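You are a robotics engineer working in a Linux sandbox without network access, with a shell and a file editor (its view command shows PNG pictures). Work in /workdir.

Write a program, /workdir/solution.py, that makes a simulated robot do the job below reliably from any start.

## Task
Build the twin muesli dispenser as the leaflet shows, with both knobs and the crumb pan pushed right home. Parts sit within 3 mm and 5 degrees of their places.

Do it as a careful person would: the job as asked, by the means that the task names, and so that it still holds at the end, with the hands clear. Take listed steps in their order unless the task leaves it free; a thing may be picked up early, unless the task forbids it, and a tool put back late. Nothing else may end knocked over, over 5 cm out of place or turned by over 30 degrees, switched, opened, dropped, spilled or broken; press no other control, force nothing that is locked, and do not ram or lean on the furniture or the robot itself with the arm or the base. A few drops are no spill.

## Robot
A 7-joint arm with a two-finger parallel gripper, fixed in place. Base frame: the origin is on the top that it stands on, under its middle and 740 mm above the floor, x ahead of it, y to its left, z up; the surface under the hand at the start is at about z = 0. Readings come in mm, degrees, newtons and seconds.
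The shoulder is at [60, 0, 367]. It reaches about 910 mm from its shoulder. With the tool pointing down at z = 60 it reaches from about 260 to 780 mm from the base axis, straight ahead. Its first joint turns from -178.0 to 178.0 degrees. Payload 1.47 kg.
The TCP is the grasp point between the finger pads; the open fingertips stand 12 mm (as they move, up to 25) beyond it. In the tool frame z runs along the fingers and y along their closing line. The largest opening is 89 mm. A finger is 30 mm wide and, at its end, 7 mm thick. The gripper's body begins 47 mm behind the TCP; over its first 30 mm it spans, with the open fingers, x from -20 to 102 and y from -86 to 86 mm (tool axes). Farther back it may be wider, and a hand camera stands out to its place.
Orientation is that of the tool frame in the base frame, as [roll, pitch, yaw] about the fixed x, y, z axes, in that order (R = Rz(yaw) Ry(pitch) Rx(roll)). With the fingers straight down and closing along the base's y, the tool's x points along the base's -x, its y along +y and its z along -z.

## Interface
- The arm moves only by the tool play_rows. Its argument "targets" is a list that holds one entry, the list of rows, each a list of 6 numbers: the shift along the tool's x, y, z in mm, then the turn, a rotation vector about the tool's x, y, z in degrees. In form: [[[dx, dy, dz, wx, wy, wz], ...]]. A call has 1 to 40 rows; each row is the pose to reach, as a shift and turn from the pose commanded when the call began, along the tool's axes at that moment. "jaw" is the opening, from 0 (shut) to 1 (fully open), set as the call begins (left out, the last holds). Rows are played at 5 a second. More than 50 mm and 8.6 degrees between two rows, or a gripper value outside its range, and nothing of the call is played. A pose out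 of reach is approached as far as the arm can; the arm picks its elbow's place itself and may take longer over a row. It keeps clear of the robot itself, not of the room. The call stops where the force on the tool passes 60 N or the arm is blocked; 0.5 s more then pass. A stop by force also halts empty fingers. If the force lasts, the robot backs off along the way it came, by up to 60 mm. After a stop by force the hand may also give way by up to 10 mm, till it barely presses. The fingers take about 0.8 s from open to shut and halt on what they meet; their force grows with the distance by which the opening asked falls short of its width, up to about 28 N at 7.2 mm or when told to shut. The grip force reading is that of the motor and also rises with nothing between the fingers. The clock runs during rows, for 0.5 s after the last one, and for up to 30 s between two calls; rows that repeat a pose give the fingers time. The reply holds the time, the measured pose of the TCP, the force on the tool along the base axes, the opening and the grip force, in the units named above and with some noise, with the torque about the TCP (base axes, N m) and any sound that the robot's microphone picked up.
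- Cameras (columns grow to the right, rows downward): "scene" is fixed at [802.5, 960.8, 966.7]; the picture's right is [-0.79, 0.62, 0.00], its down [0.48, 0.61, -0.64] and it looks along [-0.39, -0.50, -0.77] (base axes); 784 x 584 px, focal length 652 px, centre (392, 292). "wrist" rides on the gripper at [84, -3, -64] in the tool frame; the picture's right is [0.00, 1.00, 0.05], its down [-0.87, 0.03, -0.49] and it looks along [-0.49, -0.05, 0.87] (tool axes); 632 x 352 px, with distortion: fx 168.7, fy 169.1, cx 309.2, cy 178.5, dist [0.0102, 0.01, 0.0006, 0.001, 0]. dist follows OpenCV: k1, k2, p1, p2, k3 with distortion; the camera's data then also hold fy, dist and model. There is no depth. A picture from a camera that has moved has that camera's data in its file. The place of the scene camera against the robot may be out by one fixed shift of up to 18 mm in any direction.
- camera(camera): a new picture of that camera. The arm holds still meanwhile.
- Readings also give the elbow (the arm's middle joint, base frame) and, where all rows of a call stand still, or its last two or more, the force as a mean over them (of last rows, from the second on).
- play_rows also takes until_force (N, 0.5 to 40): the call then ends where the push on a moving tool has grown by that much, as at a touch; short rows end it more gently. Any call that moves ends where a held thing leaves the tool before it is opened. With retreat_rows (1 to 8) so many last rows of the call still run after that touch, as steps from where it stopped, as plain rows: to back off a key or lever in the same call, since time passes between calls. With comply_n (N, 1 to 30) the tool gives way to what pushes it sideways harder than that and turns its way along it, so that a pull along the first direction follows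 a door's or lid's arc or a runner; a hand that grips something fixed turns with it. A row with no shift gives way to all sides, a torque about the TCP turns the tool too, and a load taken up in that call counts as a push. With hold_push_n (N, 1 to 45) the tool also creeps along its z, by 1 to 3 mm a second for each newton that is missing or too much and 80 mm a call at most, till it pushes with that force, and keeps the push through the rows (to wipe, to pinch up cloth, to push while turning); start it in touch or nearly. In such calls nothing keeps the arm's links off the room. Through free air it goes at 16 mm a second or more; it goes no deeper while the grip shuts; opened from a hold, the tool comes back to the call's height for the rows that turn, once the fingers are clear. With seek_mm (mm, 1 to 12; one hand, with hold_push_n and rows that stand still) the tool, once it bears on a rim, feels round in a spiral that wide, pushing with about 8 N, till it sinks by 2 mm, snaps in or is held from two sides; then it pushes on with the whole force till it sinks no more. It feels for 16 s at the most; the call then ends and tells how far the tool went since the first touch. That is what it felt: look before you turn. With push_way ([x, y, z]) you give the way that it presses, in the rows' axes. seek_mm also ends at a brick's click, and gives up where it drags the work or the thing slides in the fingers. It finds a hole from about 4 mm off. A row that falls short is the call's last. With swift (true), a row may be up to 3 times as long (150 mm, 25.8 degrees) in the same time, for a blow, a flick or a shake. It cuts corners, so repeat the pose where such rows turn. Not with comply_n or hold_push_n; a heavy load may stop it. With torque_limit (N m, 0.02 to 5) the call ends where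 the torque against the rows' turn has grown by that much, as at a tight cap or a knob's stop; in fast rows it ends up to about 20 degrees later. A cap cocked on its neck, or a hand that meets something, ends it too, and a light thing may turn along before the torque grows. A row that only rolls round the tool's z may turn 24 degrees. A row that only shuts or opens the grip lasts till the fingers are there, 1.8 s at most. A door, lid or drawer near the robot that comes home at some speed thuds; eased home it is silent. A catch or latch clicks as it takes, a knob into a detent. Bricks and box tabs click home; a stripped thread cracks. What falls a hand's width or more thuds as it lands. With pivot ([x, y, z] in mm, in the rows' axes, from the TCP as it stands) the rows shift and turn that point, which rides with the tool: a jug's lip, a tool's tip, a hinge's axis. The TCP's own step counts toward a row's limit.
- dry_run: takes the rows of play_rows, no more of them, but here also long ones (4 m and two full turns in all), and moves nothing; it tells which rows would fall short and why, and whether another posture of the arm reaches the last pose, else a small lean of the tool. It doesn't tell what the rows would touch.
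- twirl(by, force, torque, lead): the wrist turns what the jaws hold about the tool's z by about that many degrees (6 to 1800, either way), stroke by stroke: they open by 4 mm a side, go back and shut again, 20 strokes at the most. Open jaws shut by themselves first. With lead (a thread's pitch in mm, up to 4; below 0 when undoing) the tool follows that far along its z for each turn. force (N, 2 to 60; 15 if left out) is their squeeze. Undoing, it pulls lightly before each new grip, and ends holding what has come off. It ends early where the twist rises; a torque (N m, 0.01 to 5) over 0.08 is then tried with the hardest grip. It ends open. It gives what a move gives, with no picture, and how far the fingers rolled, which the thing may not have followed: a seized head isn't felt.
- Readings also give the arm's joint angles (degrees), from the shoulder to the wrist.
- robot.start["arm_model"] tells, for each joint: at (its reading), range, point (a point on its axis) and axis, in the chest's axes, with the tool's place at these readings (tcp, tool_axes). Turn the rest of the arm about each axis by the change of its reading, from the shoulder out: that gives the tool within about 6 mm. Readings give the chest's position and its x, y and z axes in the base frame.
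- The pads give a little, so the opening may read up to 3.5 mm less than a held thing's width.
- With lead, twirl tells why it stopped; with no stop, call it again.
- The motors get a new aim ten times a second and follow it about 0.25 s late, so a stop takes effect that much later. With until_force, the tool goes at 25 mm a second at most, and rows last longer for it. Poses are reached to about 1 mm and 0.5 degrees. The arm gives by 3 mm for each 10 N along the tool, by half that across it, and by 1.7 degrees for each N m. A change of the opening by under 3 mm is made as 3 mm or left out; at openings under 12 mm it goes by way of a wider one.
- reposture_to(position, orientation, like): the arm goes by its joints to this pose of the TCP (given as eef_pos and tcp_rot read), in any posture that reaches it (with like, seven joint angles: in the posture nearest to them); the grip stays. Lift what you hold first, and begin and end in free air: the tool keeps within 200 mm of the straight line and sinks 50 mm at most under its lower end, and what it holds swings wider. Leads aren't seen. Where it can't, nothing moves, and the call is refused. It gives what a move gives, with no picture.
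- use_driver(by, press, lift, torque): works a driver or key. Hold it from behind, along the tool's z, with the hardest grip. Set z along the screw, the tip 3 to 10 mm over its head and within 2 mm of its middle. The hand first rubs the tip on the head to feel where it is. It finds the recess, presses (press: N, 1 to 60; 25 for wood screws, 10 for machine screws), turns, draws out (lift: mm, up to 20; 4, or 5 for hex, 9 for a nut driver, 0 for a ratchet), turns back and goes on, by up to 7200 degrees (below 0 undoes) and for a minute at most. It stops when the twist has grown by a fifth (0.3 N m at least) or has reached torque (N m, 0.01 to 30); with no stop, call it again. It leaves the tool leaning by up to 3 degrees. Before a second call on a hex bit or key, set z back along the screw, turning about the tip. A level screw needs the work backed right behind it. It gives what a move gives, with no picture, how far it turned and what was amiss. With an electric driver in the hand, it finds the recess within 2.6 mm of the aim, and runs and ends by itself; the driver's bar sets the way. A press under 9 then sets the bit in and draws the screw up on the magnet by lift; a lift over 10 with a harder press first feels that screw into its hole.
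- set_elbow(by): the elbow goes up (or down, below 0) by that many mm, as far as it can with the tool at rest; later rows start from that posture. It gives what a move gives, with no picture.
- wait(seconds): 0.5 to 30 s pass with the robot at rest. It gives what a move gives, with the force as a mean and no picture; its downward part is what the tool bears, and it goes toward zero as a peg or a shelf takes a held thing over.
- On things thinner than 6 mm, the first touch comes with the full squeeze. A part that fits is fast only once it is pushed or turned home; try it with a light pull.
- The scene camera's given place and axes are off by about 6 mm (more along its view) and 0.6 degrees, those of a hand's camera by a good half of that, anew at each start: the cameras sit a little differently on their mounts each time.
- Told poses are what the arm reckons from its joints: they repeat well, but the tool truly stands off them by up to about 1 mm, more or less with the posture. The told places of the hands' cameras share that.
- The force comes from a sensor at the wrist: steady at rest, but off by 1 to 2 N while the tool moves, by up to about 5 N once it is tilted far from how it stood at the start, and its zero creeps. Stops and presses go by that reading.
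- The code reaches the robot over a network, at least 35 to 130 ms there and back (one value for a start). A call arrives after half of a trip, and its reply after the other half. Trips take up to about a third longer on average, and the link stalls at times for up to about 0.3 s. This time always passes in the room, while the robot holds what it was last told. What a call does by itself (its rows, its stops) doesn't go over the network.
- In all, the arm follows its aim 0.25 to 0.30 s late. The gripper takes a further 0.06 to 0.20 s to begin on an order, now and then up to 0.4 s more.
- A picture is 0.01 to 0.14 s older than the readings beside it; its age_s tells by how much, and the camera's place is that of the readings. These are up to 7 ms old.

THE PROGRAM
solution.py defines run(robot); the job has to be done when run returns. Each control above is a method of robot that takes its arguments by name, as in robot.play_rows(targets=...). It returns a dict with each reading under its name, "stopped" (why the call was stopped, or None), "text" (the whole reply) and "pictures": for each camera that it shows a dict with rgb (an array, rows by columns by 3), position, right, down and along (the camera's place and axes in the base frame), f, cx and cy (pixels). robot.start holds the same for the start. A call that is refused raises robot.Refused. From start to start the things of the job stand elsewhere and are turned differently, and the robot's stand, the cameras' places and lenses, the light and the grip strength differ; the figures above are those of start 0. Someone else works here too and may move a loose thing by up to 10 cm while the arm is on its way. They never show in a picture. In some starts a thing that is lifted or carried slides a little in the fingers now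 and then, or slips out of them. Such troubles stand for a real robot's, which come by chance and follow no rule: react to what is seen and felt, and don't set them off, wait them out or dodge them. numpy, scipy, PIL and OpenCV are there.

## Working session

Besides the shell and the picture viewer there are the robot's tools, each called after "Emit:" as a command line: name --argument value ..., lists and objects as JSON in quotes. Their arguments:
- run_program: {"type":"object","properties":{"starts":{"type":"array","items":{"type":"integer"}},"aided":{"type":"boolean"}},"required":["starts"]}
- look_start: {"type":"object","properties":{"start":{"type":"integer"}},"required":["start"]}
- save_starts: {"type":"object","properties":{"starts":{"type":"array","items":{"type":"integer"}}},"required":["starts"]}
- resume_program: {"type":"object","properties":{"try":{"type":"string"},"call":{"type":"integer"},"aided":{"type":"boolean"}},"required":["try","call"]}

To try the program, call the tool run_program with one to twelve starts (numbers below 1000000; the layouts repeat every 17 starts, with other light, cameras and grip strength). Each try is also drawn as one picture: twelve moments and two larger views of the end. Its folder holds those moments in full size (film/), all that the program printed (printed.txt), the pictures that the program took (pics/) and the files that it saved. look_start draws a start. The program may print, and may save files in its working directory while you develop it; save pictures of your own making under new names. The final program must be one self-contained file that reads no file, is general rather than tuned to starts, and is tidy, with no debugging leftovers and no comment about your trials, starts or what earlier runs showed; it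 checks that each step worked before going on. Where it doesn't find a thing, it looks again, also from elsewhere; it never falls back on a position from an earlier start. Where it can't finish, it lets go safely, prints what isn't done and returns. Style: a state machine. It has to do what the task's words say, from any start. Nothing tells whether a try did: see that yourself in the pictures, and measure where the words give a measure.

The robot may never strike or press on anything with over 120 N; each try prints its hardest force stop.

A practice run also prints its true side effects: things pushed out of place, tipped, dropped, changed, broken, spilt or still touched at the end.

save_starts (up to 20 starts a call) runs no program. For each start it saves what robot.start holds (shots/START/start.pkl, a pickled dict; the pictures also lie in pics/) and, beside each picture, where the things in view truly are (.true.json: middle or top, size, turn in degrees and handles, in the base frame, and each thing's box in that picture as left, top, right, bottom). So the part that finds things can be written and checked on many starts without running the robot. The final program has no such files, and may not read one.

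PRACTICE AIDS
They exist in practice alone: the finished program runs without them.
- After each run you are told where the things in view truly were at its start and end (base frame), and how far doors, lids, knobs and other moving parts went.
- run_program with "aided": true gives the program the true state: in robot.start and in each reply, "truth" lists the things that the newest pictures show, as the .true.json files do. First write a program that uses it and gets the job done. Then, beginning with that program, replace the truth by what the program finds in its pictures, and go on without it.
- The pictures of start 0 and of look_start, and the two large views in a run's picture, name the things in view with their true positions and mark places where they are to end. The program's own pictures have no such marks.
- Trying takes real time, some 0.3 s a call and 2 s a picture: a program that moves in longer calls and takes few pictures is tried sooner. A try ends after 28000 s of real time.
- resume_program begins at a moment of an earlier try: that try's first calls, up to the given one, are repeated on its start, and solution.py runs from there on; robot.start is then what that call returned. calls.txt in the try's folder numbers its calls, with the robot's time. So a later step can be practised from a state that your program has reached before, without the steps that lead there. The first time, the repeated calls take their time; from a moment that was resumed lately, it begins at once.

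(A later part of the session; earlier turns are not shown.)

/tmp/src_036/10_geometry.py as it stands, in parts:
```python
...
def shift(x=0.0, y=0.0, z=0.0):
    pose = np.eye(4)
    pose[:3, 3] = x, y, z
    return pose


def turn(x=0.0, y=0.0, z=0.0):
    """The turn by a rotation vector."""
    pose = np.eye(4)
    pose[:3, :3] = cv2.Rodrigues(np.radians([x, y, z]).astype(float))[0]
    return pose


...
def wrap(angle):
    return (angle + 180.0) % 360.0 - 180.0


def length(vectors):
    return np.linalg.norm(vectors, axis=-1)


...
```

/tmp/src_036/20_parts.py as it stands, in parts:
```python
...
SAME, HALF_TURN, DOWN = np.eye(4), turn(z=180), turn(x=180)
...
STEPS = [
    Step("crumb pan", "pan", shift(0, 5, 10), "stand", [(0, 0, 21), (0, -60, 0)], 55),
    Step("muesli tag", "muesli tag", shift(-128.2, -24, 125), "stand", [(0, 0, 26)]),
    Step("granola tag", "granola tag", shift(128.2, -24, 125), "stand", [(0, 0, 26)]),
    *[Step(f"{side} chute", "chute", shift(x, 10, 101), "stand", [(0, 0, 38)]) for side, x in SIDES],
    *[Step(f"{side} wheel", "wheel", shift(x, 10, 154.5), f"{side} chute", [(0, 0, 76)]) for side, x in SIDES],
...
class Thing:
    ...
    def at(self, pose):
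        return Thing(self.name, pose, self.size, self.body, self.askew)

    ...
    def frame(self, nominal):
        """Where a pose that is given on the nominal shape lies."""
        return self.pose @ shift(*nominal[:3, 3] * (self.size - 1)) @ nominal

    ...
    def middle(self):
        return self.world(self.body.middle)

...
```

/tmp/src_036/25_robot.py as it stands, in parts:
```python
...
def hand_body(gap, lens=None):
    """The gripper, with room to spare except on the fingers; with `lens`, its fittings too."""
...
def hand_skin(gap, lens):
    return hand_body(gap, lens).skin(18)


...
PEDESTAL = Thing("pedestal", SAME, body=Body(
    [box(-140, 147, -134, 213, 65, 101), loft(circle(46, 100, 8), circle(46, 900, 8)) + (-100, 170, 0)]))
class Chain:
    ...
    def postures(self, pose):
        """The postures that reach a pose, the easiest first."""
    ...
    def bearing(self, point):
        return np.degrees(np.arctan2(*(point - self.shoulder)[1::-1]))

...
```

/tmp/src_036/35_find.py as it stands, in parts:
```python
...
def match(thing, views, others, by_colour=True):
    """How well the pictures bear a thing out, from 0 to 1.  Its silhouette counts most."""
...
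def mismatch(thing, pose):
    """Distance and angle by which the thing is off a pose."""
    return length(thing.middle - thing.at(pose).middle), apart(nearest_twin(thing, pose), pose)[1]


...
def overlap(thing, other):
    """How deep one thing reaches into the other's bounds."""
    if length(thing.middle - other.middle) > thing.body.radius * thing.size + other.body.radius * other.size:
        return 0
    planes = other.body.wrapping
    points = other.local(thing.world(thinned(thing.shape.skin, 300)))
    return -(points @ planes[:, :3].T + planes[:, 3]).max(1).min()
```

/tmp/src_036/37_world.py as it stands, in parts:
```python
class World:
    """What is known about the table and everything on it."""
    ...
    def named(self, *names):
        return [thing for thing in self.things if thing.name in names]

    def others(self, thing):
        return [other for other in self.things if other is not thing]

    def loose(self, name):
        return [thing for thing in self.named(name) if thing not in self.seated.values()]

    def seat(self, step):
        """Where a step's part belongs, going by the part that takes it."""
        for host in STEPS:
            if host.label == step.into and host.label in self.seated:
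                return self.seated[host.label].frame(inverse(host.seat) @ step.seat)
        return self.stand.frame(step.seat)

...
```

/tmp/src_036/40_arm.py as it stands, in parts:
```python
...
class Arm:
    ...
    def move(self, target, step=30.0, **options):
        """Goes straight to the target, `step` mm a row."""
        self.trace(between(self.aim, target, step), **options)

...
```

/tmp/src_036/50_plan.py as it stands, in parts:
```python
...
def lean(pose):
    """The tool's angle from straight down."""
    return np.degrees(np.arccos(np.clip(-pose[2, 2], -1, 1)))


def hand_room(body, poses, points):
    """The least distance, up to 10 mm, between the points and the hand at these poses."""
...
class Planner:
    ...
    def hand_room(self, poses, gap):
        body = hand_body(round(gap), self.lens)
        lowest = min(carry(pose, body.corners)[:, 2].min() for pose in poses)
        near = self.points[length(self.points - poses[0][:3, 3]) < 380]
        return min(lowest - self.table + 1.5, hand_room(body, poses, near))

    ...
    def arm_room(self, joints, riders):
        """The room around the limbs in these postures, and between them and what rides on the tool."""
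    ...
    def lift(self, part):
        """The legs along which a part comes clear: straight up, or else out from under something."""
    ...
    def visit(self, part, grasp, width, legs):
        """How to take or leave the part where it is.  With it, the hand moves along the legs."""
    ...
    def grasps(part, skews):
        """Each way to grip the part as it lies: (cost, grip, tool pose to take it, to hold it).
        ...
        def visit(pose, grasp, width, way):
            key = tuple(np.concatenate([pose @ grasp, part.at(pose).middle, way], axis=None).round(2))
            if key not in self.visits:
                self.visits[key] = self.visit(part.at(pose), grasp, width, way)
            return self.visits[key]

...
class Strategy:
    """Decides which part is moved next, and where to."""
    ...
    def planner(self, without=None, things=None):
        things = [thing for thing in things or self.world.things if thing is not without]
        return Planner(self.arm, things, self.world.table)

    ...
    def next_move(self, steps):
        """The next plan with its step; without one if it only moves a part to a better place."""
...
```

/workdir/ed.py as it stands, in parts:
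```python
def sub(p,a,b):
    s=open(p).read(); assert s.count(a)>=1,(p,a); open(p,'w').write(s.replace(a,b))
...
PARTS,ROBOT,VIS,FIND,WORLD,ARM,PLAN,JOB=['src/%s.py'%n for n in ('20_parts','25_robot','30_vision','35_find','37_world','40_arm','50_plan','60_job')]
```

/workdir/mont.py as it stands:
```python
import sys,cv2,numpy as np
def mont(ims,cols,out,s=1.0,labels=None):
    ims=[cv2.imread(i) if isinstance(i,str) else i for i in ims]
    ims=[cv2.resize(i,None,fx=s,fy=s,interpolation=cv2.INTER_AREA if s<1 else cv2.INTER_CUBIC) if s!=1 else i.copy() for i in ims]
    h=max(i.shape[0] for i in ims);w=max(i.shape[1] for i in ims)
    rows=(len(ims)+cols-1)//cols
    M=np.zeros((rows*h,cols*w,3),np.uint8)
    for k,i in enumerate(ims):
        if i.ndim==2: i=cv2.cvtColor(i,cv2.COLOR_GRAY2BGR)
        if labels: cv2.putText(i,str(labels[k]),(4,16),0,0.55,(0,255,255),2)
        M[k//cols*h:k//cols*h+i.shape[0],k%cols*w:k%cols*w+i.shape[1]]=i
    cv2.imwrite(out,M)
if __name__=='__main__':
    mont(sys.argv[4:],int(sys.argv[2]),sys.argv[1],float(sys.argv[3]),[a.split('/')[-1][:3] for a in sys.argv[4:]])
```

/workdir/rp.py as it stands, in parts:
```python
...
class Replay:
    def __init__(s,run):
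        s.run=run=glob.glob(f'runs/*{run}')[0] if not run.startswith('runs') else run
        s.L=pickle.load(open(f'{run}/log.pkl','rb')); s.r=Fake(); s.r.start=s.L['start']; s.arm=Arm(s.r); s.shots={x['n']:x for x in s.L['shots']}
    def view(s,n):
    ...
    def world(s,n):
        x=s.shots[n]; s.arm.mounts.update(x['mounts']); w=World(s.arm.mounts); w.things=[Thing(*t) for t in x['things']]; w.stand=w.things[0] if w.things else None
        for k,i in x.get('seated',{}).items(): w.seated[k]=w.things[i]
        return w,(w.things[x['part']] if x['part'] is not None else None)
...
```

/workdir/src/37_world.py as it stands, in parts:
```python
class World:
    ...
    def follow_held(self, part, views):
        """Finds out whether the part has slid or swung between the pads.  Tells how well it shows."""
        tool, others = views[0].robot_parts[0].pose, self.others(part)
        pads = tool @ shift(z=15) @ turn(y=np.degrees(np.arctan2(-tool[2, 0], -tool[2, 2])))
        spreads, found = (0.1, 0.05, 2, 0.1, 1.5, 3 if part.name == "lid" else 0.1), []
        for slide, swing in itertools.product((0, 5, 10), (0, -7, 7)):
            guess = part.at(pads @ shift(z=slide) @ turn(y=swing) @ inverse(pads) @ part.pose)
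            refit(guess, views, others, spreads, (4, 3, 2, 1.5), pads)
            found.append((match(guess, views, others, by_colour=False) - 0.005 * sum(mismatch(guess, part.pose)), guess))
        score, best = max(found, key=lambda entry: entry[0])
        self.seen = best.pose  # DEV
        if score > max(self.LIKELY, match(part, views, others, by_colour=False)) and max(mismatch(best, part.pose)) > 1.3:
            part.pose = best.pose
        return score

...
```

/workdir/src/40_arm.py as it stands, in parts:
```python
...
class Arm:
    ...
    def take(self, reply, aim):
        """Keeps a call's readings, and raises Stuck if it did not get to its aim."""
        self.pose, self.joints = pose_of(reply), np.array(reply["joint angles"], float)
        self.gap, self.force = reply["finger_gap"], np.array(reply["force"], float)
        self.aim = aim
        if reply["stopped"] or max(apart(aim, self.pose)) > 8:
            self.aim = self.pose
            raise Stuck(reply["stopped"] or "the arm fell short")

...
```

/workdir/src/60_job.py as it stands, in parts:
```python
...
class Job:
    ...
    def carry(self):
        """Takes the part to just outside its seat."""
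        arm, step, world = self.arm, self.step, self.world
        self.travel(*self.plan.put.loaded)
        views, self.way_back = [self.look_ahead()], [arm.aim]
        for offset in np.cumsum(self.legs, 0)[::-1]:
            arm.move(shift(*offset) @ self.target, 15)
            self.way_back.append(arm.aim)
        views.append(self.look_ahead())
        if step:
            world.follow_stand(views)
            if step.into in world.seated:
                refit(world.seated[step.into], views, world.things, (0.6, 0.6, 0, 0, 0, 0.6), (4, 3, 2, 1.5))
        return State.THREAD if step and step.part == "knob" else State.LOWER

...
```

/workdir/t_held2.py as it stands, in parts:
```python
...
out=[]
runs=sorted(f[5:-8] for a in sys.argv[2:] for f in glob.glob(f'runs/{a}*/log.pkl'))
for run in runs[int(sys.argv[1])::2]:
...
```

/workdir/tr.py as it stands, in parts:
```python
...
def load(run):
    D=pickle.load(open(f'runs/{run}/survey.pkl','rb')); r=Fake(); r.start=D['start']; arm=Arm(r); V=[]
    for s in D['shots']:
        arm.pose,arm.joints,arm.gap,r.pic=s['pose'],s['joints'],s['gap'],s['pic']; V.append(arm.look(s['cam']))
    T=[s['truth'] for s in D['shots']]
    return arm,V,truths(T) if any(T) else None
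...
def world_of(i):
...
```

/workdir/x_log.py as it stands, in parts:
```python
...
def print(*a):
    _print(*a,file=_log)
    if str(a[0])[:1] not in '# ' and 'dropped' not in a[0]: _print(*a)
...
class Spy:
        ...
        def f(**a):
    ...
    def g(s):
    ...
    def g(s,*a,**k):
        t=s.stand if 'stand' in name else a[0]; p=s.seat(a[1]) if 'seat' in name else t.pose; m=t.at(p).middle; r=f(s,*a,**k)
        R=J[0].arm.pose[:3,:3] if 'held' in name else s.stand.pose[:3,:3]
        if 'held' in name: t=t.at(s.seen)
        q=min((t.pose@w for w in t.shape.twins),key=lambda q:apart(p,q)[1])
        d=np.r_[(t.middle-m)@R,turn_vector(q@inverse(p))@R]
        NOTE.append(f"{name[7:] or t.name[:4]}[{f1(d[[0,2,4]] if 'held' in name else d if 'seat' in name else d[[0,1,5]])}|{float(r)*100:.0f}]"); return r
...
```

```bash
cd /workdir; export OMP_NUM_THREADS=1 OPENBLAS_NUM_THREADS=1; cat > /tmp/e.py <<'E'
from ed import *
sub(WORLD,"itertools.product((0, 5, 10), (0, -7, 7))","itertools.product(range(0, 31, 5), (0, -7, 7))")
sub(WORLD,"""            found.append((match(guess, views, others, by_colour=False) - 0.005 * sum(mismatch(guess, part.pose)), guess))
""","""            doubt = 0.005 * min(12, sum(mismatch(guess, part.pose)))
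            found.append((match(guess, views, others, by_colour=False) - doubt, guess))
""")
sub(WORLD,"if score > max(self.LIKELY, match(part, views, others, by_colour=False)) and","if score > max(0.23, match(part, views, others, by_colour=False)) and")
sub(JOB,"arm.move(shift(*offset) @ self.target, 15)","arm.move(shift(*offset) @ self.target, 5, until_force=6)")
sub(ARM,"""            self.aim = self.pose
            raise Stuck""","""            if reply["stopped"] or length(self.force) < 12:  # or else the arm only gives
                self.aim = self.pose
            raise Stuck""")
E
python3 /tmp/e.py; cat src/25_robot.py; cat t_plan.py; cat tr.py | head -40
```

```text
# --------------------------------------------------------------------------
# The robot's own shape and kinematics
# --------------------------------------------------------------------------

WIDEST = 88.8


def fingertip(gap):
    """How far the fingertips stand beyond the TCP at this opening."""
    return np.sqrt(55**2 - (gap / 2 - 8.95) ** 2) - 30.04


def finger_solids(gap):
    tip, half, solids = fingertip(gap), gap / 2, []
    for side in (-1, 1):
        for half_x, start, end, inner, outer in ((16, 41, 0, 0.9, 6.9), (8, 48, 8, 6.9, 13.9)):
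            plate = loft(*[oblong(half_x, (start - end) / 2, side * (half + y), 4) for y in (inner, outer)])
            solids.append(plate[:, [0, 2, 1]] + (0, 0, tip - (start + end) / 2))
    return solids


@functools.lru_cache(maxsize=None)
def hand_body(gap, lens=None):
    """The gripper, with room to spare except on the fingers; with `lens`, its fittings too."""
    tip, half, solids = fingertip(gap), gap / 2, finger_solids(gap)
    out, back = np.interp(gap, (0, 44, 89), (54, 75, 88)), np.interp(gap, (0, 44, 89), (-41, -52, -72))
    links = [(13, -76), (half + 3, tip - 42), (half + 17, tip - 39), (half + 35, tip - 57),
             (out, back + 7), (out, back - 12), (44, -100)]
    solids += [np.array([(x, side * y, z) for y, z in links for x in (-16.5, 16.5)]) for side in (-1, 1)]
    solids += [loft(oblong(28, 42, -46), oblong(39, 54, -95), oblong(39, 54, -155)),
               loft(circle(44, -155, 8), oblong(20, 56, -160), oblong(20, 56, -185), circle(46, -290, 8))]
    if lens:
        solids += [box(-62, -28, -19, 19, -130, -77), box(-12, 31, -18, 18, -42, 8) + lens,
                   loft(box(-5, 15, -10, 10, -42, -20) + lens, box(30, 42, -10, 10, -135, -110))]
    return Body(solids)


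@functools.lru_cache(maxsize=None)
def hand_skin(gap, lens):
    return hand_body(gap, lens).skin(18)


def rod(a, b, radius):
    ball = unit(np.array([p for p in itertools.product((-1.0, 0, 1), repeat=3) if any(p)])) * radius
    return loft(ball + a, ball + b)


PEDESTAL = Thing("pedestal", SAME, body=Body(
    [box(-140, 147, -134, 213, 65, 101), loft(circle(46, 100, 8), circle(46, 900, 8)) + (-100, 170, 0)]))


class Chain:
    """The arm's kinematics.  Its methods take any number of postures at once."""

    def __init__(self, start):
        model, chest = start["arm_model"], placed(start["chest position"], start["chest axes"])
        self.zero, self.tool = np.array(model["at"]), chest @ placed(model["tcp"], model["tool_axes"])
        self.low, self.high = np.transpose(model["range"]) + [[5], [-5]]
        self.points = carry(chest, model["point"])
        self.axes = unit(np.array(model["axis"]) @ chest[:3, :3].T)
        self.crossers = np.array([np.cross(np.eye(3), axis) for axis in self.axes])
        self.shoulder = self.points[0]

    def place(self, joints):
        """The tool's pose, and a point on each joint's axis with that axis."""
        angles = np.radians(joints - self.zero)[..., None, None]
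        links = np.tile(np.eye(4), joints.shape + (1, 1))
        links[..., :3, :3] += (np.sin(angles) * self.crossers
                               + (1 - np.cos(angles)) * (self.crossers @ self.crossers))
        links[..., :3, 3] = self.points - (links[..., :3, :3] @ self.points[..., None])[..., 0]
        for k in range(1, 7):
            links[..., k, :, :] = links[..., k - 1, :, :] @ links[..., k, :, :]
        points = (links[..., :3, :3] @ self.points[..., None])[..., 0] + links[..., :3, 3]
        return links[..., 6, :, :] @ self.tool, points, (links[..., :3, :3] @ self.axes[..., None])[..., 0]

    def solve(self, pose, joints, rounds=25):
        """The postures next to `joints` that reach the pose, and which of them do."""
        for _ in range(rounds):
            tool, points, axes = self.place(joints)
            twist = Rotation.from_matrix(pose[:3, :3] @ tool[..., :3, :3].swapaxes(-1, -2)).as_rotvec()
            error = np.concatenate([(pose[:3, 3] - tool[..., :3, 3]) / 300, twist], -1)
            reached = length(error) < 2e-3
            if reached.all():
                break
            slopes = np.concatenate([np.cross(axes, tool[..., None, :3, 3] - points) / 300, axes], -1)
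            step = slopes @ np.linalg.solve(slopes.swapaxes(-1, -2) @ slopes + 1e-3 * np.eye(6),
                                            error[..., None])
            step = np.degrees(step[..., 0])
            joints = joints + step / np.maximum(1, np.abs(step).max(-1, keepdims=True) / 25)
            joints[..., 6] = wrap(joints[..., 6])
            joints[..., :6] = np.clip(joints[..., :6], self.low[:6], self.high[:6])
        return joints, reached & (joints[..., 6] > self.low[6]) & (joints[..., 6] < self.high[6])

    def postures(self, pose):
        """The postures that reach a pose, the easiest first."""
        wrist = carry(pose, (0, 0, -247)) - self.shoulder
        if length(wrist) > 725:
            return []
        bearing = self.bearing(carry(pose, (0, 0, -120)))
        roll = wrap(bearing + 90 - np.degrees(np.arctan2(-pose[1, 1], -pose[0, 1])))
        seeds = [(bearing + swivel, 25, -swivel, 135, flip, bend, wrap(roll - flip)) for swivel in (0, -50, 50)
                 for flip, bend in ((0, 40), (-90, 10), (90, 10), (-160, -15), (160, -15))]
        joints, reached = self.solve(pose, np.array(seeds, float))
        return sorted(joints[reached], key=self.strain)

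    def follow(self, poses, joints):
        """The postures along a path, as far as the arm can follow it smoothly."""
        postures = []
        for pose in poses:
            after, reached = self.solve(pose, joints, 8)
            if not reached or np.abs(after - joints).max() > 20:
                break
            joints = after
            postures.append(joints)
        return postures

    def strain(self, joints):
        """How awkward a posture is: twisted, or close to the end of a joint."""
        room = np.minimum(joints - self.low, self.high - joints) - (0, 0, 0, 25 * (joints[3] < 90), 0, 0, 0)
        return (np.abs(joints) @ (0, 0, 0.12, 0, 0.06, 0, 0.01) + 15 * (abs(joints[4]) > 100)
                + 0.7 * np.maximum(0, 15 - room).sum())

    def bearing(self, point):
        return np.degrees(np.arctan2(*(point - self.shoulder)[1::-1]))

    def around(self, bearing, radius, height):
        """A level frame at this place, its x pointing away from the shoulder."""
        return shift(*self.shoulder[:2]) @ turn(z=bearing) @ shift(radius, 0, height)

    def limbs(self, joints):
        """The upper arm, the elbow, the forearm and the wrist, each as (one end, the other, radius)."""
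        tool, points, axes = self.place(joints)
        shoulder, _, upper, elbow, wrist = np.moveaxis(points, -2, 0)[:5]
        forearm = wrist - 330 * axes[..., 4, :]
        return [(shoulder, upper, 60), (elbow, forearm, 70), (forearm, wrist, 62),
                (wrist, tool[..., :3, 3] - 247 * tool[..., :3, 2], 62)]
from tr import *
for i in map(int,sys.argv[1:]):
    arm,T,st=world_of(i); w=World(arm.mounts); w.stand,w.things=st,T; w.footprints=[t.world(t.body.corners) for t in T]; q=arm.joints; t0=time.time(); print(i,end=': ')
    S=Strategy(arm,w)
    for n in range(20):
        steps=[s for s in STEPS if s.label not in w.seated]
        if not steps: break
        r,step=S.next_move(steps)
        if r:
            p=r.part
            P=S.planner(p); r=P.lowered(r); a=S.planner().route(q,r.pick.empty[1],P.riders(r.pick.opening,None,None))
            b=S.planner(p).route(r.pick.loaded[1],r.put.loaded[1],P.riders(r.grip.width,p,r.hold)); q=r.put.empty[1]
            if r.cost>30 or not a or not b or not step: print(('' if step else 'PARK ')+f"{p.name[:4]} {r.cost:.0f}(w{r.grip.width/p.size:.0f} L{lean(r.pick.contact):.0f},{lean(r.put.contact):.0f};{r.pick.cost:.0f},{r.put.cost:.0f} j5 {r.pick.empty[1][4]:.0f})",f"[{len(a) if a else 'X'}{len(b) if b else 'X'}]",end=' ')
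        else: step=steps[0]; p=w.loose(step.part)[0]; print(step.part,'NONE',end=' ')
        if step: p.pose=w.seat(step); w.seated[step.label]=p
        else: p.pose=r.goal
    print('t',round(time.time()-t0),flush=True)
from dev import *
NAMES={'crumb pan':'pan','paddle wheel':'wheel','portion knob':'knob','hopper lid':'lid','dispenser stand':'stand','parts rest':'rest','hopper holder':'holder'}
def true_thing(t,size):
    n=NAMES.get(t['name'],t['name'])
    if n not in SHAPES: return None
    R=turn(z=t['yaw'])
    if n=='leaflet': size=t['size'][0]/443
    if n=='hopper' and t['tilt']>45:
        h=t['foot_top_z'][1]-t['foot_top_z'][0]; R=R@(turn(x=-90) if h<98*size else turn(y=90))
    if n=='holder' and t['tilt']>100: R=R@DOWN
    return Thing(n,shift(*t['centre'])@R@shift(*-SHAPES[n].body.middle*size),size)
def truths(lists):
    T={}
    for l in lists:
        for t in l or []: T[(t['name'],round(t['centre'][0]/30),round(t['centre'][1]/30))]=t
    size=[t for t in T.values() if 'stand' in t['name']][0]['size'][0]/320
    out=[]
    for t in T.values():
        x=true_thing(t,size)
        if x and not any(o.name==x.name and length(o.middle-x.middle)<10 for o in out): out.append(x)
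    return out
class Fake:
    def camera(s,camera): return dict(pictures={camera:s.pic})
def load(run):
    D=pickle.load(open(f'runs/{run}/survey.pkl','rb')); r=Fake(); r.start=D['start']; arm=Arm(r); V=[]
    for s in D['shots']:
        arm.pose,arm.joints,arm.gap,r.pic=s['pose'],s['joints'],s['gap'],s['pic']; V.append(arm.look(s['cam']))
    T=[s['truth'] for s in D['shots']]
    return arm,V,truths(T) if any(T) else None
def err(t,T):
    c=[x for x in T if x.name==t.name]
    if not c: return np.full(3,999.),999
    x=min(c,key=lambda x:length(x.middle-t.middle))
    return t.middle-x.middle,min(apart(t.pose@w,x.pose)[1] for w in t.shape.twins)
def loadw(run):
    arm,V,T=load(run); L,m=pickle.load(open(f'runs/{run}/world.pkl','rb')); arm.mounts.update(m)
    w=World(arm.mounts); w.things=[Thing(*x) for x in L]; w.stand=w.things[0]; return arm,V,T,w
def patch(v,t,size=150,pad=1.25):
    p=v.project(t.middle)[0]; r=max(length(v.project(t.world(t.body.corners))[0]-p).max()*pad,8); k=size/2/r
    return cv2.warpAffine(v.rgb[:,:,::-1],np.array([[k,0,size/2-k*p[0]],[0,k,size/2-k*p[1]]]),(size,size),flags=cv2.INTER_CUBIC)
```

```bash
cd /workdir; export OMP_NUM_THREADS=1 OPENBLAS_NUM_THREADS=1; cat > t_moves.py <<'E'
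from rp import *
for run in sorted(f[:-8] for a in sys.argv[1:] for f in glob.glob(f'runs/{a}*/log.pkl')):
    L=pickle.load(open(run+'/log.pkl','rb')); o=[]; prev=None
    S=L['shots']
    for a,b in zip(S,S[1:]):
        if a['hold'] is not None or b['hold'] is not None: continue
        A,B=a['truth'] or [],b['truth'] or []
        for t in A:
            if 'centre' not in t or any(u['name']==t['name'] and length(np.subtract(u['centre'],t['centre']))<8 for u in B): continue
            c=[u for u in B if u['name']==t['name'] and length(np.subtract(u['centre'],t['centre']))<125 and not any(v['name']==u['name'] and length(np.subtract(u['centre'],v['centre']))<8 for v in A)]
            if c: u=c[0]; o.append(f"{a['n']}-{b['n']}{b['state'][:4]}:{t['name']} {length(np.subtract(u['centre'],t['centre'])):.0f}mm yaw{wrap(u['yaw']-t['yaw']):.0f} tilt{u['tilt']-t['tilt']} d{length(b['pose'][:3,3]-t['centre']):.0f}")
    print(run[5:],len(S),*o,sep=' | ')
E
python3 t_moves.py 019 020 021 022 024 026 030 031 034 035 036 | cut -c1-250
```

```text
019_start0 | 19
019_start7 | 19
020_start0 | 87 | 67-77push:crumb pan 54mm yaw1 tilt0 d92
020_start3 | 116 | 92-108push:crumb pan 60mm yaw1 tilt0 d91
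020_start5 | 85 | 69-78push:crumb pan 54mm yaw0 tilt0 d91
020_start7 | 106 | 62-72push:crumb pan 54mm yaw0 tilt0 d88
021_start34 | 19
021_start35 | 19
021_start36 | 19
021_start37 | 19
021_start38 | 19
021_start39 | 19
021_start42 | 19
021_start46 | 19
021_start47 | 19
021_start48 | 19
021_start49 | 19
021_start50 | 19
022_start34 | 186 | 66-68appr:crumb pan 30mm yaw0 tilt0 d95 | 106-128push:crumb pan 53mm yaw0 tilt0 d94
022_start38 | 64 | 55-58sear:hopper 39mm yaw-8 tilt0 d94 | 55-58sear:hopper lid 18mm yaw7 tilt0 d220 | 59-62sear:hopper lid 86mm yaw97 tilt0 d198 | 62-66appr:hopper 65mm yaw-40 tilt0 d206
022_start39 | 184 | 119-141push:crumb pan 52mm yaw0 tilt0 d94
024_start37 | 90 | 162-184push:crumb pan 54mm yaw0 tilt0 d93 | 240-249sear:granola tag 23mm yaw-14 tilt71 d330 | 286-291appr:granola tag 12mm yaw4 tilt19 d59
024_start38 | 216 | 110-132push:crumb pan 52mm yaw0 tilt0 d88 | 676-678appr:hopper 45mm yaw0 tilt0 d127
024_start42 | 196 | 122-144push:crumb pan 53mm yaw-1 tilt0 d91
024_start46 | 177
024_start47 | 182 | 125-148push:crumb pan 55mm yaw0 tilt0 d95
024_start50 | 188 | 98-123push:crumb pan 58mm yaw0 tilt0 d94
026_start37 | 188 | 128-153push:crumb pan 53mm yaw0 tilt0 d94
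026_start40 | 168 | 103-126push:crumb pan 52mm yaw0 tilt0 d98
026_start42 | 219 | 136-158push:crumb pan 53mm yaw0 tilt0 d91 | 656-662appr:hopper 9mm yaw2 tilt0 d75
026_start43 | 168 | 90-113push:crumb pan 54mm yaw0 tilt0 d89
026_start44 | 165 | 94-117push:crumb pan 55mm yaw1 tilt0 d95
026_start48 | 182 | 98-119push:crumb pan 53mm yaw0 tilt0 d95
030_start52 | 196 | 88-111push:crumb pan 54mm yaw-1 tilt0 d91
030_start53 | 236 | 94-117push:crumb pan 55mm yaw0 tilt0 d88
030_start56 | 200 | 100-124push:crumb pan 53mm yaw0 tilt0 d90 | 139-147sear:muesli tag 25mm yaw-12 tilt90 d368
030_start58 | 180 | 89-112push:crumb pan 54mm yaw0 tilt0 d89
030_start62 | 188 | 120-143push:crumb pan 53mm yaw0 tilt0 d90
030_start66 | 237 | 65-67appr:crumb pan 63mm yaw0 tilt0 d92 | 108-131push:crumb pan 55mm yaw0 tilt0 d90
031_start41 | 372 | 77-89sear:crumb pan 20mm yaw-3 tilt0 d473 | 152-176push:crumb pan 55mm yaw0 tilt0 d88 | 249-260sear:granola tag 51mm yaw-5 tilt90 d429 | 579-590sear:portion knob 28mm yaw-17 tilt0 d370
031_start45 | 136 | 108-132push:crumb pan 54mm yaw0 tilt0 d89
031_start53 | 243 | 93-116push:crumb pan 54mm yaw0 tilt0 d89 | 131-142sear:muesli tag 111mm yaw-10 tilt95 d627 | 662-673sear:hopper lid 20mm yaw6 tilt0 d894 | 850-853appr:hopper lid 89mm yaw-1 tilt0 d24
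031_start66 | 243 | 73-84sear:crumb pan 24mm yaw-5 tilt0 d492 | 119-128sear:crumb pan 68mm yaw4 tilt4 d596 | 192-217push:crumb pan 57mm yaw0 tilt0 d90
034_start51 | 142 | 96-120push:crumb pan 54mm yaw1 tilt0 d95 | 461-473sear:chute 107mm yaw19 tilt90 d384
034_start54 | 43 | 70-80sear:crumb pan 51mm yaw-6 tilt7 d454
034_start55 | 277 | 93-116push:crumb pan 54mm yaw0 tilt0 d87 | 172-183sear:muesli tag 82mm yaw46 tilt90 d733 | 437-447sear:chute 51mm yaw-30 tilt80 d539 | 929-940sear:hopper 83mm yaw23 tilt84 d670
034_start57 | 150 | 125-146push:crumb pan 51mm yaw0 tilt0 d97 | 343-357sear:chute 89mm yaw-4 tilt87 d337
035_start54 | 57 | 80-90sear:crumb pan 34mm yaw6 tilt5 d454
035_start59 | 89 | 73-84sear:crumb pan 29mm yaw-11 tilt0 d467 | 117-128sear:crumb pan 31mm yaw10 tilt0 d570 | 215-224sear:chute 106mm yaw16 tilt90 d454
035_start60 | 132 | 70-82sear:crumb pan 29mm yaw-7 tilt0 d465 | 120-131sear:crumb pan 18mm yaw16 tilt0 d569 | 171-182sear:crumb pan 9mm yaw-10 tilt0 d539 | 267-291push:crumb pan 56mm yaw0 tilt0 d88 | 306-318sear:muesli tag 56mm yaw3 tilt8 d376 | 424-
035_start61 | 62 | 79-90sear:crumb pan 30mm yaw11 tilt0 d463
035_start63 | 31
035_start65 | 34
036_start71 | 216 | 104-128push:crumb pan 54mm yaw1 tilt0 d91 | 310-321sear:chute 68mm yaw-23 tilt74 d350
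036_start72 | 231 | 94-118push:crumb pan 56mm yaw-1 tilt0 d88 | 672-674appr:hopper 53mm yaw0 tilt88 d126 | 674-680appr:hopper 13mm yaw0 tilt2 d125
036_start76 | 200 | 101-123push:crumb pan 53mm yaw-1 tilt0 d90
036_start81 | 197 | 70-72appr:crumb pan 67mm yaw1 tilt0 d95 | 129-154push:crumb pan 56mm yaw0 tilt0 d96
```

```bash
cd /workdir; export OMP_NUM_THREADS=1 OPENBLAS_NUM_THREADS=1; cat > t.py <<'E'
from rp import *
R=Replay('036_start72'); w,_=R.world(max(R.shots)); w,_=R.world(724)
part=[p for p in w.named('hopper') if p.middle[1]>600][0]; print(part.middle,part.pose.round(2),part.size,w.table)
S=Strategy(R.arm,w); P=S.planner(part); lift=P.lift(part); print(lift)
for cost,grip,take,hold in P.grasps(part,(0,)):
    c=part.pose@take; ps=P.chain.postures(c); v=P.visit(part,take,grip.width,lift)
    print(round(cost),round(grip.width),c[:3,3],c[:3,2].round(2),c[:3,0].round(2),len(ps),ps[0].round() if ps else '', 'room %.1f'%P.hand_room([c],grip.width),'self %.1f'%hand_room(hand_body(round(grip.width+13),P.lens),[c],part.world(part.shape.skin)),v and round(v.cost))
E
python3 t.py | awk '!/self -/' | cut -c1-200
```

```text
[180.71 725.35  32.23] [[  1.     0.    -0.02 182.31]
 [ -0.02   0.    -1.   795.82]
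 [  0.     1.     0.    32.23]
 [  0.     0.     0.     1.  ]] 0.9461799918012559 -8.071455223718843
[[ 0.  0. 30.]]
4 3 [229.84 659.04  37.36] [ 0.02  0.87 -0.5 ] [0.01 0.5  0.87] 6 [ 49.  74.  24. 100. -20. -43. -22.] room -29.5 self 7.5 None
12 3 [229.67 651.67  41.62] [ 0.02  0.87 -0.5 ] [0.01 0.5  0.87] 6 [ 48.  73.  25. 102. -19. -44. -23.] room -30.3 self 7.5 None
4 3 [229.84 659.04  37.36] [ 0.02  0.87 -0.5 ] [-0.01 -0.5  -0.87] 9 [ 43.  77.  33. 101. -15. -41. 145.] room -29.5 self 7.5 None
12 3 [229.67 651.67  41.62] [ 0.02  0.87 -0.5 ] [-0.01 -0.5  -0.87] 9 [ 42.  76.  33. 103. -16. -42. 145.] room -30.3 self 7.5 None
4 3 [128.62 661.34  37.36] [ 0.02  0.87 -0.5 ] [-0.01 -0.5  -0.87] 6 [ 71.  70.  13. 104.  -6. -51. 166.] room -28.4 self 7.5 None
12 3 [128.46 653.97  41.62] [ 0.02  0.87 -0.5 ] [-0.01 -0.5  -0.87] 6 [ 70.  69.  13. 106.  -6. -52. 166.] room -24.1 self 7.5 None
4 3 [128.62 661.34  37.36] [ 0.02  0.87 -0.5 ] [0.01 0.5  0.87] 7 [ 77.  69.   6. 104.  -8. -52.  -5.] room -1.1 self 7.5 None
12 3 [128.46 653.97  41.62] [ 0.02  0.87 -0.5 ] [0.01 0.5  0.87] 7 [ 76.  68.   6. 106.  -7. -53.  -6.] room -0.2 self 7.5 None
8 3 [229.88 660.67  28.13] [ 0.02  0.71 -0.71] [0.02 0.71 0.71] 13 [ 59.  64.  13. 100. -19. -25.  -8.] room -11.5 self 6.0 None
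16 3 [229.74 654.65  34.15] [ 0.02  0.71 -0.71] [0.02 0.71 0.71] 13 [ 59.  62.  13. 102. -19. -26.  -8.] room -13.4 self 7.5 None
8 3 [229.88 660.67  28.13] [ 0.02  0.71 -0.71] [-0.02 -0.71 -0.71] 14 [ 51.  66.  27. 101.   2. -25. 143.] room -16.9 self 6.0 None
16 3 [229.74 654.65  34.15] [ 0.02  0.71 -0.71] [-0.02 -0.71 -0.71] 14 [ 50.  65.  28. 103.   3. -25. 142.] room -16.4 self 7.5 None
8 3 [229.84 659.04  26.  ] [ 0.02  0.87 -0.5 ] [0.01 0.5  0.87] 6 [ 50.  76.  24.  98. -20. -43. -22.] room -33.6 self 6.4 None
16 3 [229.67 651.67  30.26] [ 0.02  0.87 -0.5 ] [0.01 0.5  0.87] 6 [ 49.  75.  24. 101. -20. -44. -23.] room -34.3 self 7.5 None
8 3 [229.84 659.04  26.  ] [ 0.02  0.87 -0.5 ] [-0.01 -0.5  -0.87] 9 [ 43.  79.  33.  99. -16. -41. 145.] room -39.7 self 6.4 None
16 3 [229.67 651.67  30.26] [ 0.02  0.87 -0.5 ] [-0.01 -0.5  -0.87] 9 [ 43.  78.  33. 102. -17. -42. 145.] room -35.5 self 7.5 None
8 3 [128.62 661.34  26.  ] [ 0.02  0.87 -0.5 ] [-0.01 -0.5  -0.87] 2 [ 71.  72.  13. 102.  -7. -52. 166.] room -39.7 self 6.3 None
16 3 [128.46 653.97  30.26] [ 0.02  0.87 -0.5 ] [-0.01 -0.5  -0.87] 2 [ 71.  71.  13. 105.  -7. -53. 167.] room -35.5 self 7.5 None
8 3 [128.62 661.34  26.  ] [ 0.02  0.87 -0.5 ] [0.01 0.5  0.87] 3 [ 77.  71.   5. 102.  -8. -52.  -5.] room -3.0 self 6.3 None
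16 3 [128.46 653.97  30.26] [ 0.02  0.87 -0.5 ] [0.01 0.5  0.87] 3 [ 76.  70.   6. 104.  -8. -53.  -6.] room -2.3 self 7.5 None
8 3 [128.66 662.97  28.13] [ 0.02  0.71 -0.71] [-0.02 -0.71 -0.71] 14 [ 68.  63.  20. 105.   9. -31. 152.] room -6.1 self 6.0 None
16 3 [128.52 656.95  34.15] [ 0.02  0.71 -0.71] [-0.02 -0.71 -0.71] 14 [ 68.  61.  20. 107.   9. -32. 152.] room -0.1 self 7.5 None
8 3 [128.66 662.97  28.13] [ 0.02  0.71 -0.71] [0.02 0.71 0.71] 15 [ 74.  62.  11. 105.   0. -31. -13.] room -1.1 self 6.0 None
16 3 [128.52 656.95  34.15] [ 0.02  0.71 -0.71] [0.02 0.71 0.71] 15 [ 83.  60.  -4. 107. -14. -32.   9.] room 2.6 self 7.5 None
28 46 [182.29 795.09  49.07] [ 0.01  0.26 -0.97] [-0.02 -0.97 -0.26] 0  room 10.0 self 2.5 None
20 46 [182.32 796.32  44.5 ] [ 0.01  0.26 -0.97] [0.02 0.97 0.26] 0  room 10.0 self 2.5 None
28 46 [182.29 795.09  49.07] [ 0.01  0.26 -0.97] [0.02 0.97 0.26] 0  room 10.0 self 2.5 None
20 46 [182.4  799.6   44.94] [-0. -0. -1.] [-0.02 -1.    0.  ] 0  room 10.0 self 5.8 None
28 46 [182.4  799.6   49.67] [-0. -0. -1.] [-0.02 -1.    0.  ] 0  room 10.0 self 5.8 None
20 46 [182.4  799.6   44.94] [-0. -0. -1.] [ 0.02  1.   -0.  ] 0  room 10.0 self 5.8 None
28 46 [182.4  799.6   49.67] [-0. -0. -1.] [ 0.02  1.   -0.  ] 0  room 10.0 self 5.8 None
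20 46 [182.47 802.89  44.5 ] [-0.01 -0.26 -0.97] [-0.02 -0.97  0.26] 0  room 10.0 self 6.2 None
28 46 [182.5  804.11  49.07] [-0.01 -0.26 -0.97] [-0.02 -0.97  0.26] 0  room 10.0 self 6.3 None
20 46 [182.47 802.89  44.5 ] [-0.01 -0.26 -0.97] [ 0.02  0.97 -0.26] 0  room 10.0 self 6.2 None
28 46 [182.5  804.11  49.07] [-0.01 -0.26 -0.97] [ 0.02  0.97 -0.26] 0  room 10.0 self 6.3 None
20 46 [182.54 805.95  43.24] [-0.01 -0.5  -0.87] [-0.02 -0.87  0.5 ] 0  room 10.0 self 6.3 None
28 46 [182.59 808.32  47.33] [-0.01 -0.5  -0.87] [-0.02 -0.87  0.5 ] 0  room 10.0 self 6.8 None
20 46 [182.54 805.95  43.24] [-0.01 -0.5  -0.87] [ 0.02  0.87 -0.5 ] 0  room 10.0 self 6.3 None
28 46 [182.59 808.32  47.33] [-0.01 -0.5  -0.87] [ 0.02  0.87 -0.5 ] 0  room 10.0 self 6.8 None
20 46 [182.6  808.58  41.22] [-0.02 -0.71 -0.71] [-0.02 -0.71  0.71] 0  room 10.0 self 6.3 None
28 46 [182.68 811.93  44.56] [-0.02 -0.71 -0.71] [-0.02 -0.71  0.71] 0  room 10.0 self 7.3 None
20 46 [182.6  808.58  41.22] [-0.02 -0.71 -0.71] [ 0.02  0.71 -0.71] 0  room 6.9 self 6.3 None
28 46 [182.68 811.93  44.56] [-0.02 -0.71 -0.71] [ 0.02  0.71 -0.71] 0  room 10.0 self 7.3 None
20 46 [182.65 810.6   38.59] [-0.02 -0.87 -0.5 ] [-0.01 -0.5   0.87] 0  room 10.0 self 7.3 None
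28 46 [182.74 814.7   40.95] [-0.02 -0.87 -0.5 ] [-0.01 -0.5   0.87] 0  room 10.0 self 7.3 None
20 46 [182.65 810.6   38.59] [-0.02 -0.87 -0.5 ] [ 0.01  0.5  -0.87] 0  room -27.1 self 7.3 None
28 46 [182.74 814.7   40.95] [-0.02 -0.87 -0.5 ] [ 0.01  0.5  -0.87] 0  room -24.8 self 7.3 None
```

```bash
cd /workdir; export OMP_NUM_THREADS=1 OPENBLAS_NUM_THREADS=1; cat > t.py <<'E'
from rp import *
R=Replay('036_start72'); w,_=R.world(max(R.shots)); w,_=R.world(724)
part=[p for p in w.named('hopper') if p.middle[1]>600][0]
S=Strategy(R.arm,w); P=S.planner(part); lift=P.lift(part); print(lift); print([(t.name,t.middle) for t in w.things if length(t.middle-part.middle)<400])
for sk in (-15,15,-30,30):
  for cost,grip,take,hold in P.grasps(part,(sk,)):
    c=part.pose@take; ps=P.chain.postures(c)
    if not ps: continue
    room=P.hand_room([c],grip.width); own=[hand_room(hand_body(round(grip.width+x),P.lens),[c],part.world(part.shape.skin)) for x in (13,20,30)]
    if room<0 or max(own)<0: continue
    v=P.visit(part,take,grip.width,lift)
    print(sk,round(cost),round(grip.width),c[:3,3].round(),c[:3,2].round(2),c[2,0].round(2),'room %.1f'%room,np.round(own,1),'up %.1f'%P.hand_room([shift(z=z)@c for z in range(0,200,20)],3),'arm %.0f'%max(P.arm_room(q[None],hand_skin(20,P.lens)) for q in ps),v and round(v.cost))
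E
python3 t.py | cut -c1-600; grep -n "def world_of" -A14 dev.py
```

```text
[[ 0.  0. 30.]]
[('stand', array([272.76, 383.05,  56.74])), ('chute', array([268.85, 447.35, 131.96])), ('wheel', array([268.77, 447.54, 138.11])), ('leaflet', array([ 20.19, 802.73, 125.62])), ('pan', array([268.05, 383.48,  18.56])), ('rest', array([488.75, 567.79,   3.04])), ('holder', array([305.28, 807.45,   2.65])), ('knob', array([282.44, 446.32, 138.11])), ('hopper', array([180.71, 725.35,  32.23])), ('granola tag', array([306.55, 501.74, 131.49]))]
-30 72 3 [220. 654.  40.] [ 0.52  0.74 -0.43] 0.87 room 2.1 [-2.5 -0.6  2.7] up 2.1 arm 40 None
-30 68 3 [225. 660.  25.] [ 0.52  0.74 -0.43] 0.87 room 1.7 [-2.8 -1.   1.8] up 1.7 arm 40 None
-30 76 3 [220. 654.  29.] [ 0.52  0.74 -0.43] 0.87 room 2.1 [-2.8 -1.   3.4] up 2.1 arm 40 None
```

```bash
cd /workdir; grep -n "def world_of" -A12 dev.py base.py | cut -c1-220
```

```text
(no output)
```

```bash
cd /workdir; grep -n "def world_of" -A12 *.py | cut -c1-220 | head -20
```

```text
tr.py:48:def world_of(i):
tr.py-49-    g=sorted(glob.glob(f'runs/*_start{i}/survey.pkl'))
tr.py-50-    if g: arm,V,T=load(g[0].split('/')[1])
tr.py-51-    else:
tr.py-52-        r=Fake(); r.start=pickle.load(open(f'runs/021_start{i+34}/log.pkl','rb'))['start']; arm=Arm(r)
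tr.py-53-        T=[Thing(*x) for x in pickle.load(open(f'runs/021_start{i+34}/world.pkl','rb'))[0]]
tr.py-54-    st=[t for t in T if t.name=='stand'][0]
tr.py-55-    for t in T:
tr.py-56-        if i%17==8 and t.name=='hopper' and t.pose[2,2]<.5: t.pose=shift(*t.middle)@HALF_TURN@shift(*-t.middle)@t.pose
tr.py-57-    if not any(t.name=='leaflet' for t in T): T.append(Thing('leaflet',st.pose@shift(378,289),1))
tr.py-58-    return arm,T,st
```

```bash
cd /workdir; export OMP_NUM_THREADS=1 OPENBLAS_NUM_THREADS=1; cat > t_mc.py <<'E'
"""t_mc.py half kind n : shove or topple a part at its turn, and see whether there is a plan"""
from tr import *
def case(i,k,kind,seed):
    arm,T,st=world_of(i); w=World(arm.mounts); w.stand,w.things=st,T; w.footprints=[t.world(t.body.corners) for t in T]
    name=kind.rstrip('!'); g=np.random.default_rng([i,k,seed]); parts=w.named(name); part=parts[k%len(parts)]
    for s in STEPS:
        if s.part==name: break
        p=w.loose(s.part)[0]; p.pose=w.seat(s); w.seated[s.label]=p
    hull=ConvexHull(np.vstack(w.footprints)[:,:2]).equations
    for _ in range(300):
        d=turn(z=g.uniform(0,360))[:3,0]*g.uniform(30,100 if kind==name else 60)
        if kind==name: pose=shift(*d)@part.pose
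        else: pose=shift(*(part.middle+d)[:2],w.table)@turn(z=g.uniform(0,360))@part.at(SAME).frame(part.shape.rests[1+(g.random()<.25)])
        t=part.at(pose)
        if all(overlap(t,o)<-3 or overlap(t,o)==0 for o in w.others(part)+[PEDESTAL]) and (hull[:,:2]@t.middle[:2]+hull[:,2]).max()<0: break
    part.pose=pose; return arm,w,part
def play(arm,w,part):
    S=Strategy(arm,w); S.cleared=[p.pose for p in w.named('lid','hopper')]; o=[]
    for n in range(5):
        steps=[s for s in STEPS if s.label not in w.seated]
        if not steps or steps[0].part!=part.name: return o
        r,step=S.next_move(steps)
        if not r: return o+['NONE']
        o.append(('' if step else 'PARK ')+f"{r.part.name[:4]} {r.cost:.0f}(w{r.grip.width:.0f} L{lean(r.pick.contact):.0f},{lean(r.put.contact):.0f})")
        if step: r.part.pose=w.seat(step); w.seated[step.label]=r.part
        else: r.part.pose=r.goal
    return o+['NONE']
if __name__=='__main__':
  for seed in range(int(sys.argv[3])):
    for i in range(17):
        k=int(sys.argv[1]); arm,w,part=case(i,k,sys.argv[2],seed); t0=time.process_time()
        d=f"r{length(part.middle[:2]):.0f} mouth{wrap(np.degrees(np.arctan2(part.pose[1,2],part.pose[0,2]))-arm.chain.bearing(part.middle)):.0f}"
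        print(i,k,seed,d,*play(arm,w,part),'t%.0f'%(time.process_time()-t0),flush=True)
E
(python3 t_mc.py 0 'hopper!' 2 > /tmp/mc0 2>&1 & python3 t_mc.py 1 'hopper!' 2 > /tmp/mc1 2>&1; wait); cat /tmp/mc0 /tmp/mc1
```

```text
Still running in the background as job /tmp/bash_jobs.1000/c221349a135a (pid 10828).
```

```bash
cat /tmp/mc0 /tmp/mc1 | sed -E 's/hopp [0-9]\(w3 L0,0\) //; s/hopp //g'; grep -c NONE /tmp/mc0 /tmp/mc1
```

```text
0 0 0 r304 mouth55 24(w3 L30,30) 51(w3 L45,45) t2
1 0 0 r271 mouth122 24(w3 L30,30) NONE t80
2 0 0 r277 mouth77 67(w3 L60,30) t4
3 0 0 r400 mouth87 70(w3 L60,30) t4
4 0 0 r442 mouth-9 50(w3 L45,45) t1
5 0 0 r292 mouth-43 62(w3 L60,30) t4
6 0 0 r334 mouth-118 6(w3 L15,15) 62(w3 L60,30) t3
7 0 0 r237 mouth102 55(w3 L45,45) t3
8 0 0 r352 mouth-60 50(w3 L45,45) PARK 84(w48 L21,15) 64(w3 L60,30) t29
9 0 0 r277 mouth175 PARK 30(w47 L0,0) 58(w3 L60,30) t33
10 0 0 r299 mouth-15 58(w3 L60,30) t4
11 0 0 r356 mouth-18 55(w3 L60,30) t3
12 0 0 r717 mouth-13 23(w3 L15,15) PARK 21(w37 L0,0) 52(w3 L45,45) t67
13 0 0 r471 mouth-66 57(w3 L45,45) t2
14 0 0 r682 mouth-81 PARK 104(w3 L61,30) 2(w3 L0,0) t10
15 0 0 r637 mouth129 55(w3 L45,45) t3
16 0 0 r353 mouth2 26(w3 L30,30) 59(w3 L60,30) t3
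0 0 1 r307 mouth-88 24(w3 L30,30) 57(w3 L60,30) t2
1 0 1 r171 mouth-136 24(w3 L30,30) NONE t62
2 0 1 r236 mouth-105 77(w3 L60,30) t5
3 0 1 r407 mouth-69 54(w3 L60,30) t1
4 0 1 r362 mouth4 59(w3 L60,30) t2
5 0 1 r365 mouth54 54(w3 L60,30) t2
6 0 1 r272 mouth41 6(w3 L15,15) 56(w3 L60,30) t2
7 0 1 r260 mouth163 NONE t47
8 0 1 r303 mouth57 49(w3 L45,45) PARK 84(w48 L21,15) 64(w3 L60,30) t28
9 0 1 r210 mouth-64 56(w3 L60,30) t2
10 0 1 r315 mouth12 61(w3 L60,30) t4
11 0 1 r307 mouth-56 55(w3 L60,30) t2
12 0 1 r627 mouth16 23(w3 L15,15) PARK 28(w46 L0,0) 57(w3 L60,30) t40
13 0 1 r465 mouth9 PARK 21(w51 L0,0) 55(w3 L60,30) t19
14 0 1 r662 mouth148 PARK 77(w3 L45,45) 2(w3 L0,0) t10
15 0 1 r688 mouth-134 61(w3 L60,30) t2
16 0 1 r415 mouth143 26(w3 L30,30) 80(w3 L60,30) t5
0 1 0 r891 mouth-143 10(w3 L0,0) 56(w3 L45,45) t3
1 1 0 r877 mouth112 26(w3 L15,15) NONE t56
2 1 0 r644 mouth-168 10(w3 L0,0) PARK 152(w3 L61,30) t13
3 1 0 r705 mouth-55 NONE t9
4 1 0 r724 mouth-24 58(w3 L60,30) PARK 21(w37 L0,0) 63(w3 L45,45) t81
5 1 0 r490 mouth65 80(w3 L45,45) t6
6 1 0 r725 mouth-53 12(w3 L15,15) PARK 32(w52 L15,15) 57(w3 L60,30) t20
7 1 0 r704 mouth26 PARK 21(w37 L0,0) 55(w3 L45,45) t24
8 1 0 r854 mouth-50 PARK 75(w48 L15,0) 61(w3 L45,45) t24
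9 1 0 r601 mouth-118 13(w3 L0,0) PARK 85(w3 L47,45) t11
10 1 0 r575 mouth-18 NONE t21
11 1 0 r603 mouth162 85(w3 L45,45) t6
12 1 0 r220 mouth138 PARK 39(w37 L15,15) 62(w3 L60,30) t67
13 1 0 r782 mouth96 PARK 21(w40 L0,0) 51(w3 L45,45) PARK 54(w40 L15,0) 55(w3 L45,45) t73
14 1 0 r433 mouth69 54(w3 L60,30) t1
15 1 0 r277 mouth50 55(w3 L60,30) t3
16 1 0 r902 mouth80 PARK lid 63(w22 L45,45) NONE t99
0 1 1 r846 mouth-75 10(w3 L0,0) PARK lid 57(w23 L30,30) NONE t65
1 1 1 r825 mouth63 26(w3 L15,15) PARK 61(w39 L15,0) 153(w3 L60,30) t61
2 1 1 r663 mouth125 10(w3 L0,0) PARK 23(w47 L0,0) 56(w3 L60,30) t34
3 1 1 r610 mouth34 NONE t14
4 1 1 r721 mouth-83 58(w3 L60,30) PARK 94(w3 L47,45) t8
5 1 1 r501 mouth-172 156(w3 L45,45) t5
6 1 1 r735 mouth115 12(w3 L15,15) PARK 63(w52 L21,15) 57(w3 L60,30) t24
7 1 1 r709 mouth122 PARK lid 1(w21 L0,0) PARK 27(w47 L15,15) 60(w3 L45,45) t76
8 1 1 r818 mouth163 57(w3 L45,45) t2
9 1 1 r563 mouth116 13(w3 L0,0) PARK 33(w47 L0,0) 58(w3 L60,30) t30
10 1 1 r638 mouth-9 NONE t14
11 1 1 r517 mouth-67 122(w3 L45,45) t4
12 1 1 r290 mouth66 56(w3 L60,30) t3
13 1 1 r810 mouth-27 PARK 21(w40 L0,0) 51(w3 L45,45) PARK 21(w51 L0,0) 55(w3 L60,30) t50
14 1 1 r432 mouth52 52(w3 L60,30) t2
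15 1 1 r266 mouth-63 74(w3 L60,30) t6
16 1 1 r931 mouth-118 NONE t53
/tmp/mc0:3
/tmp/mc1:8
```

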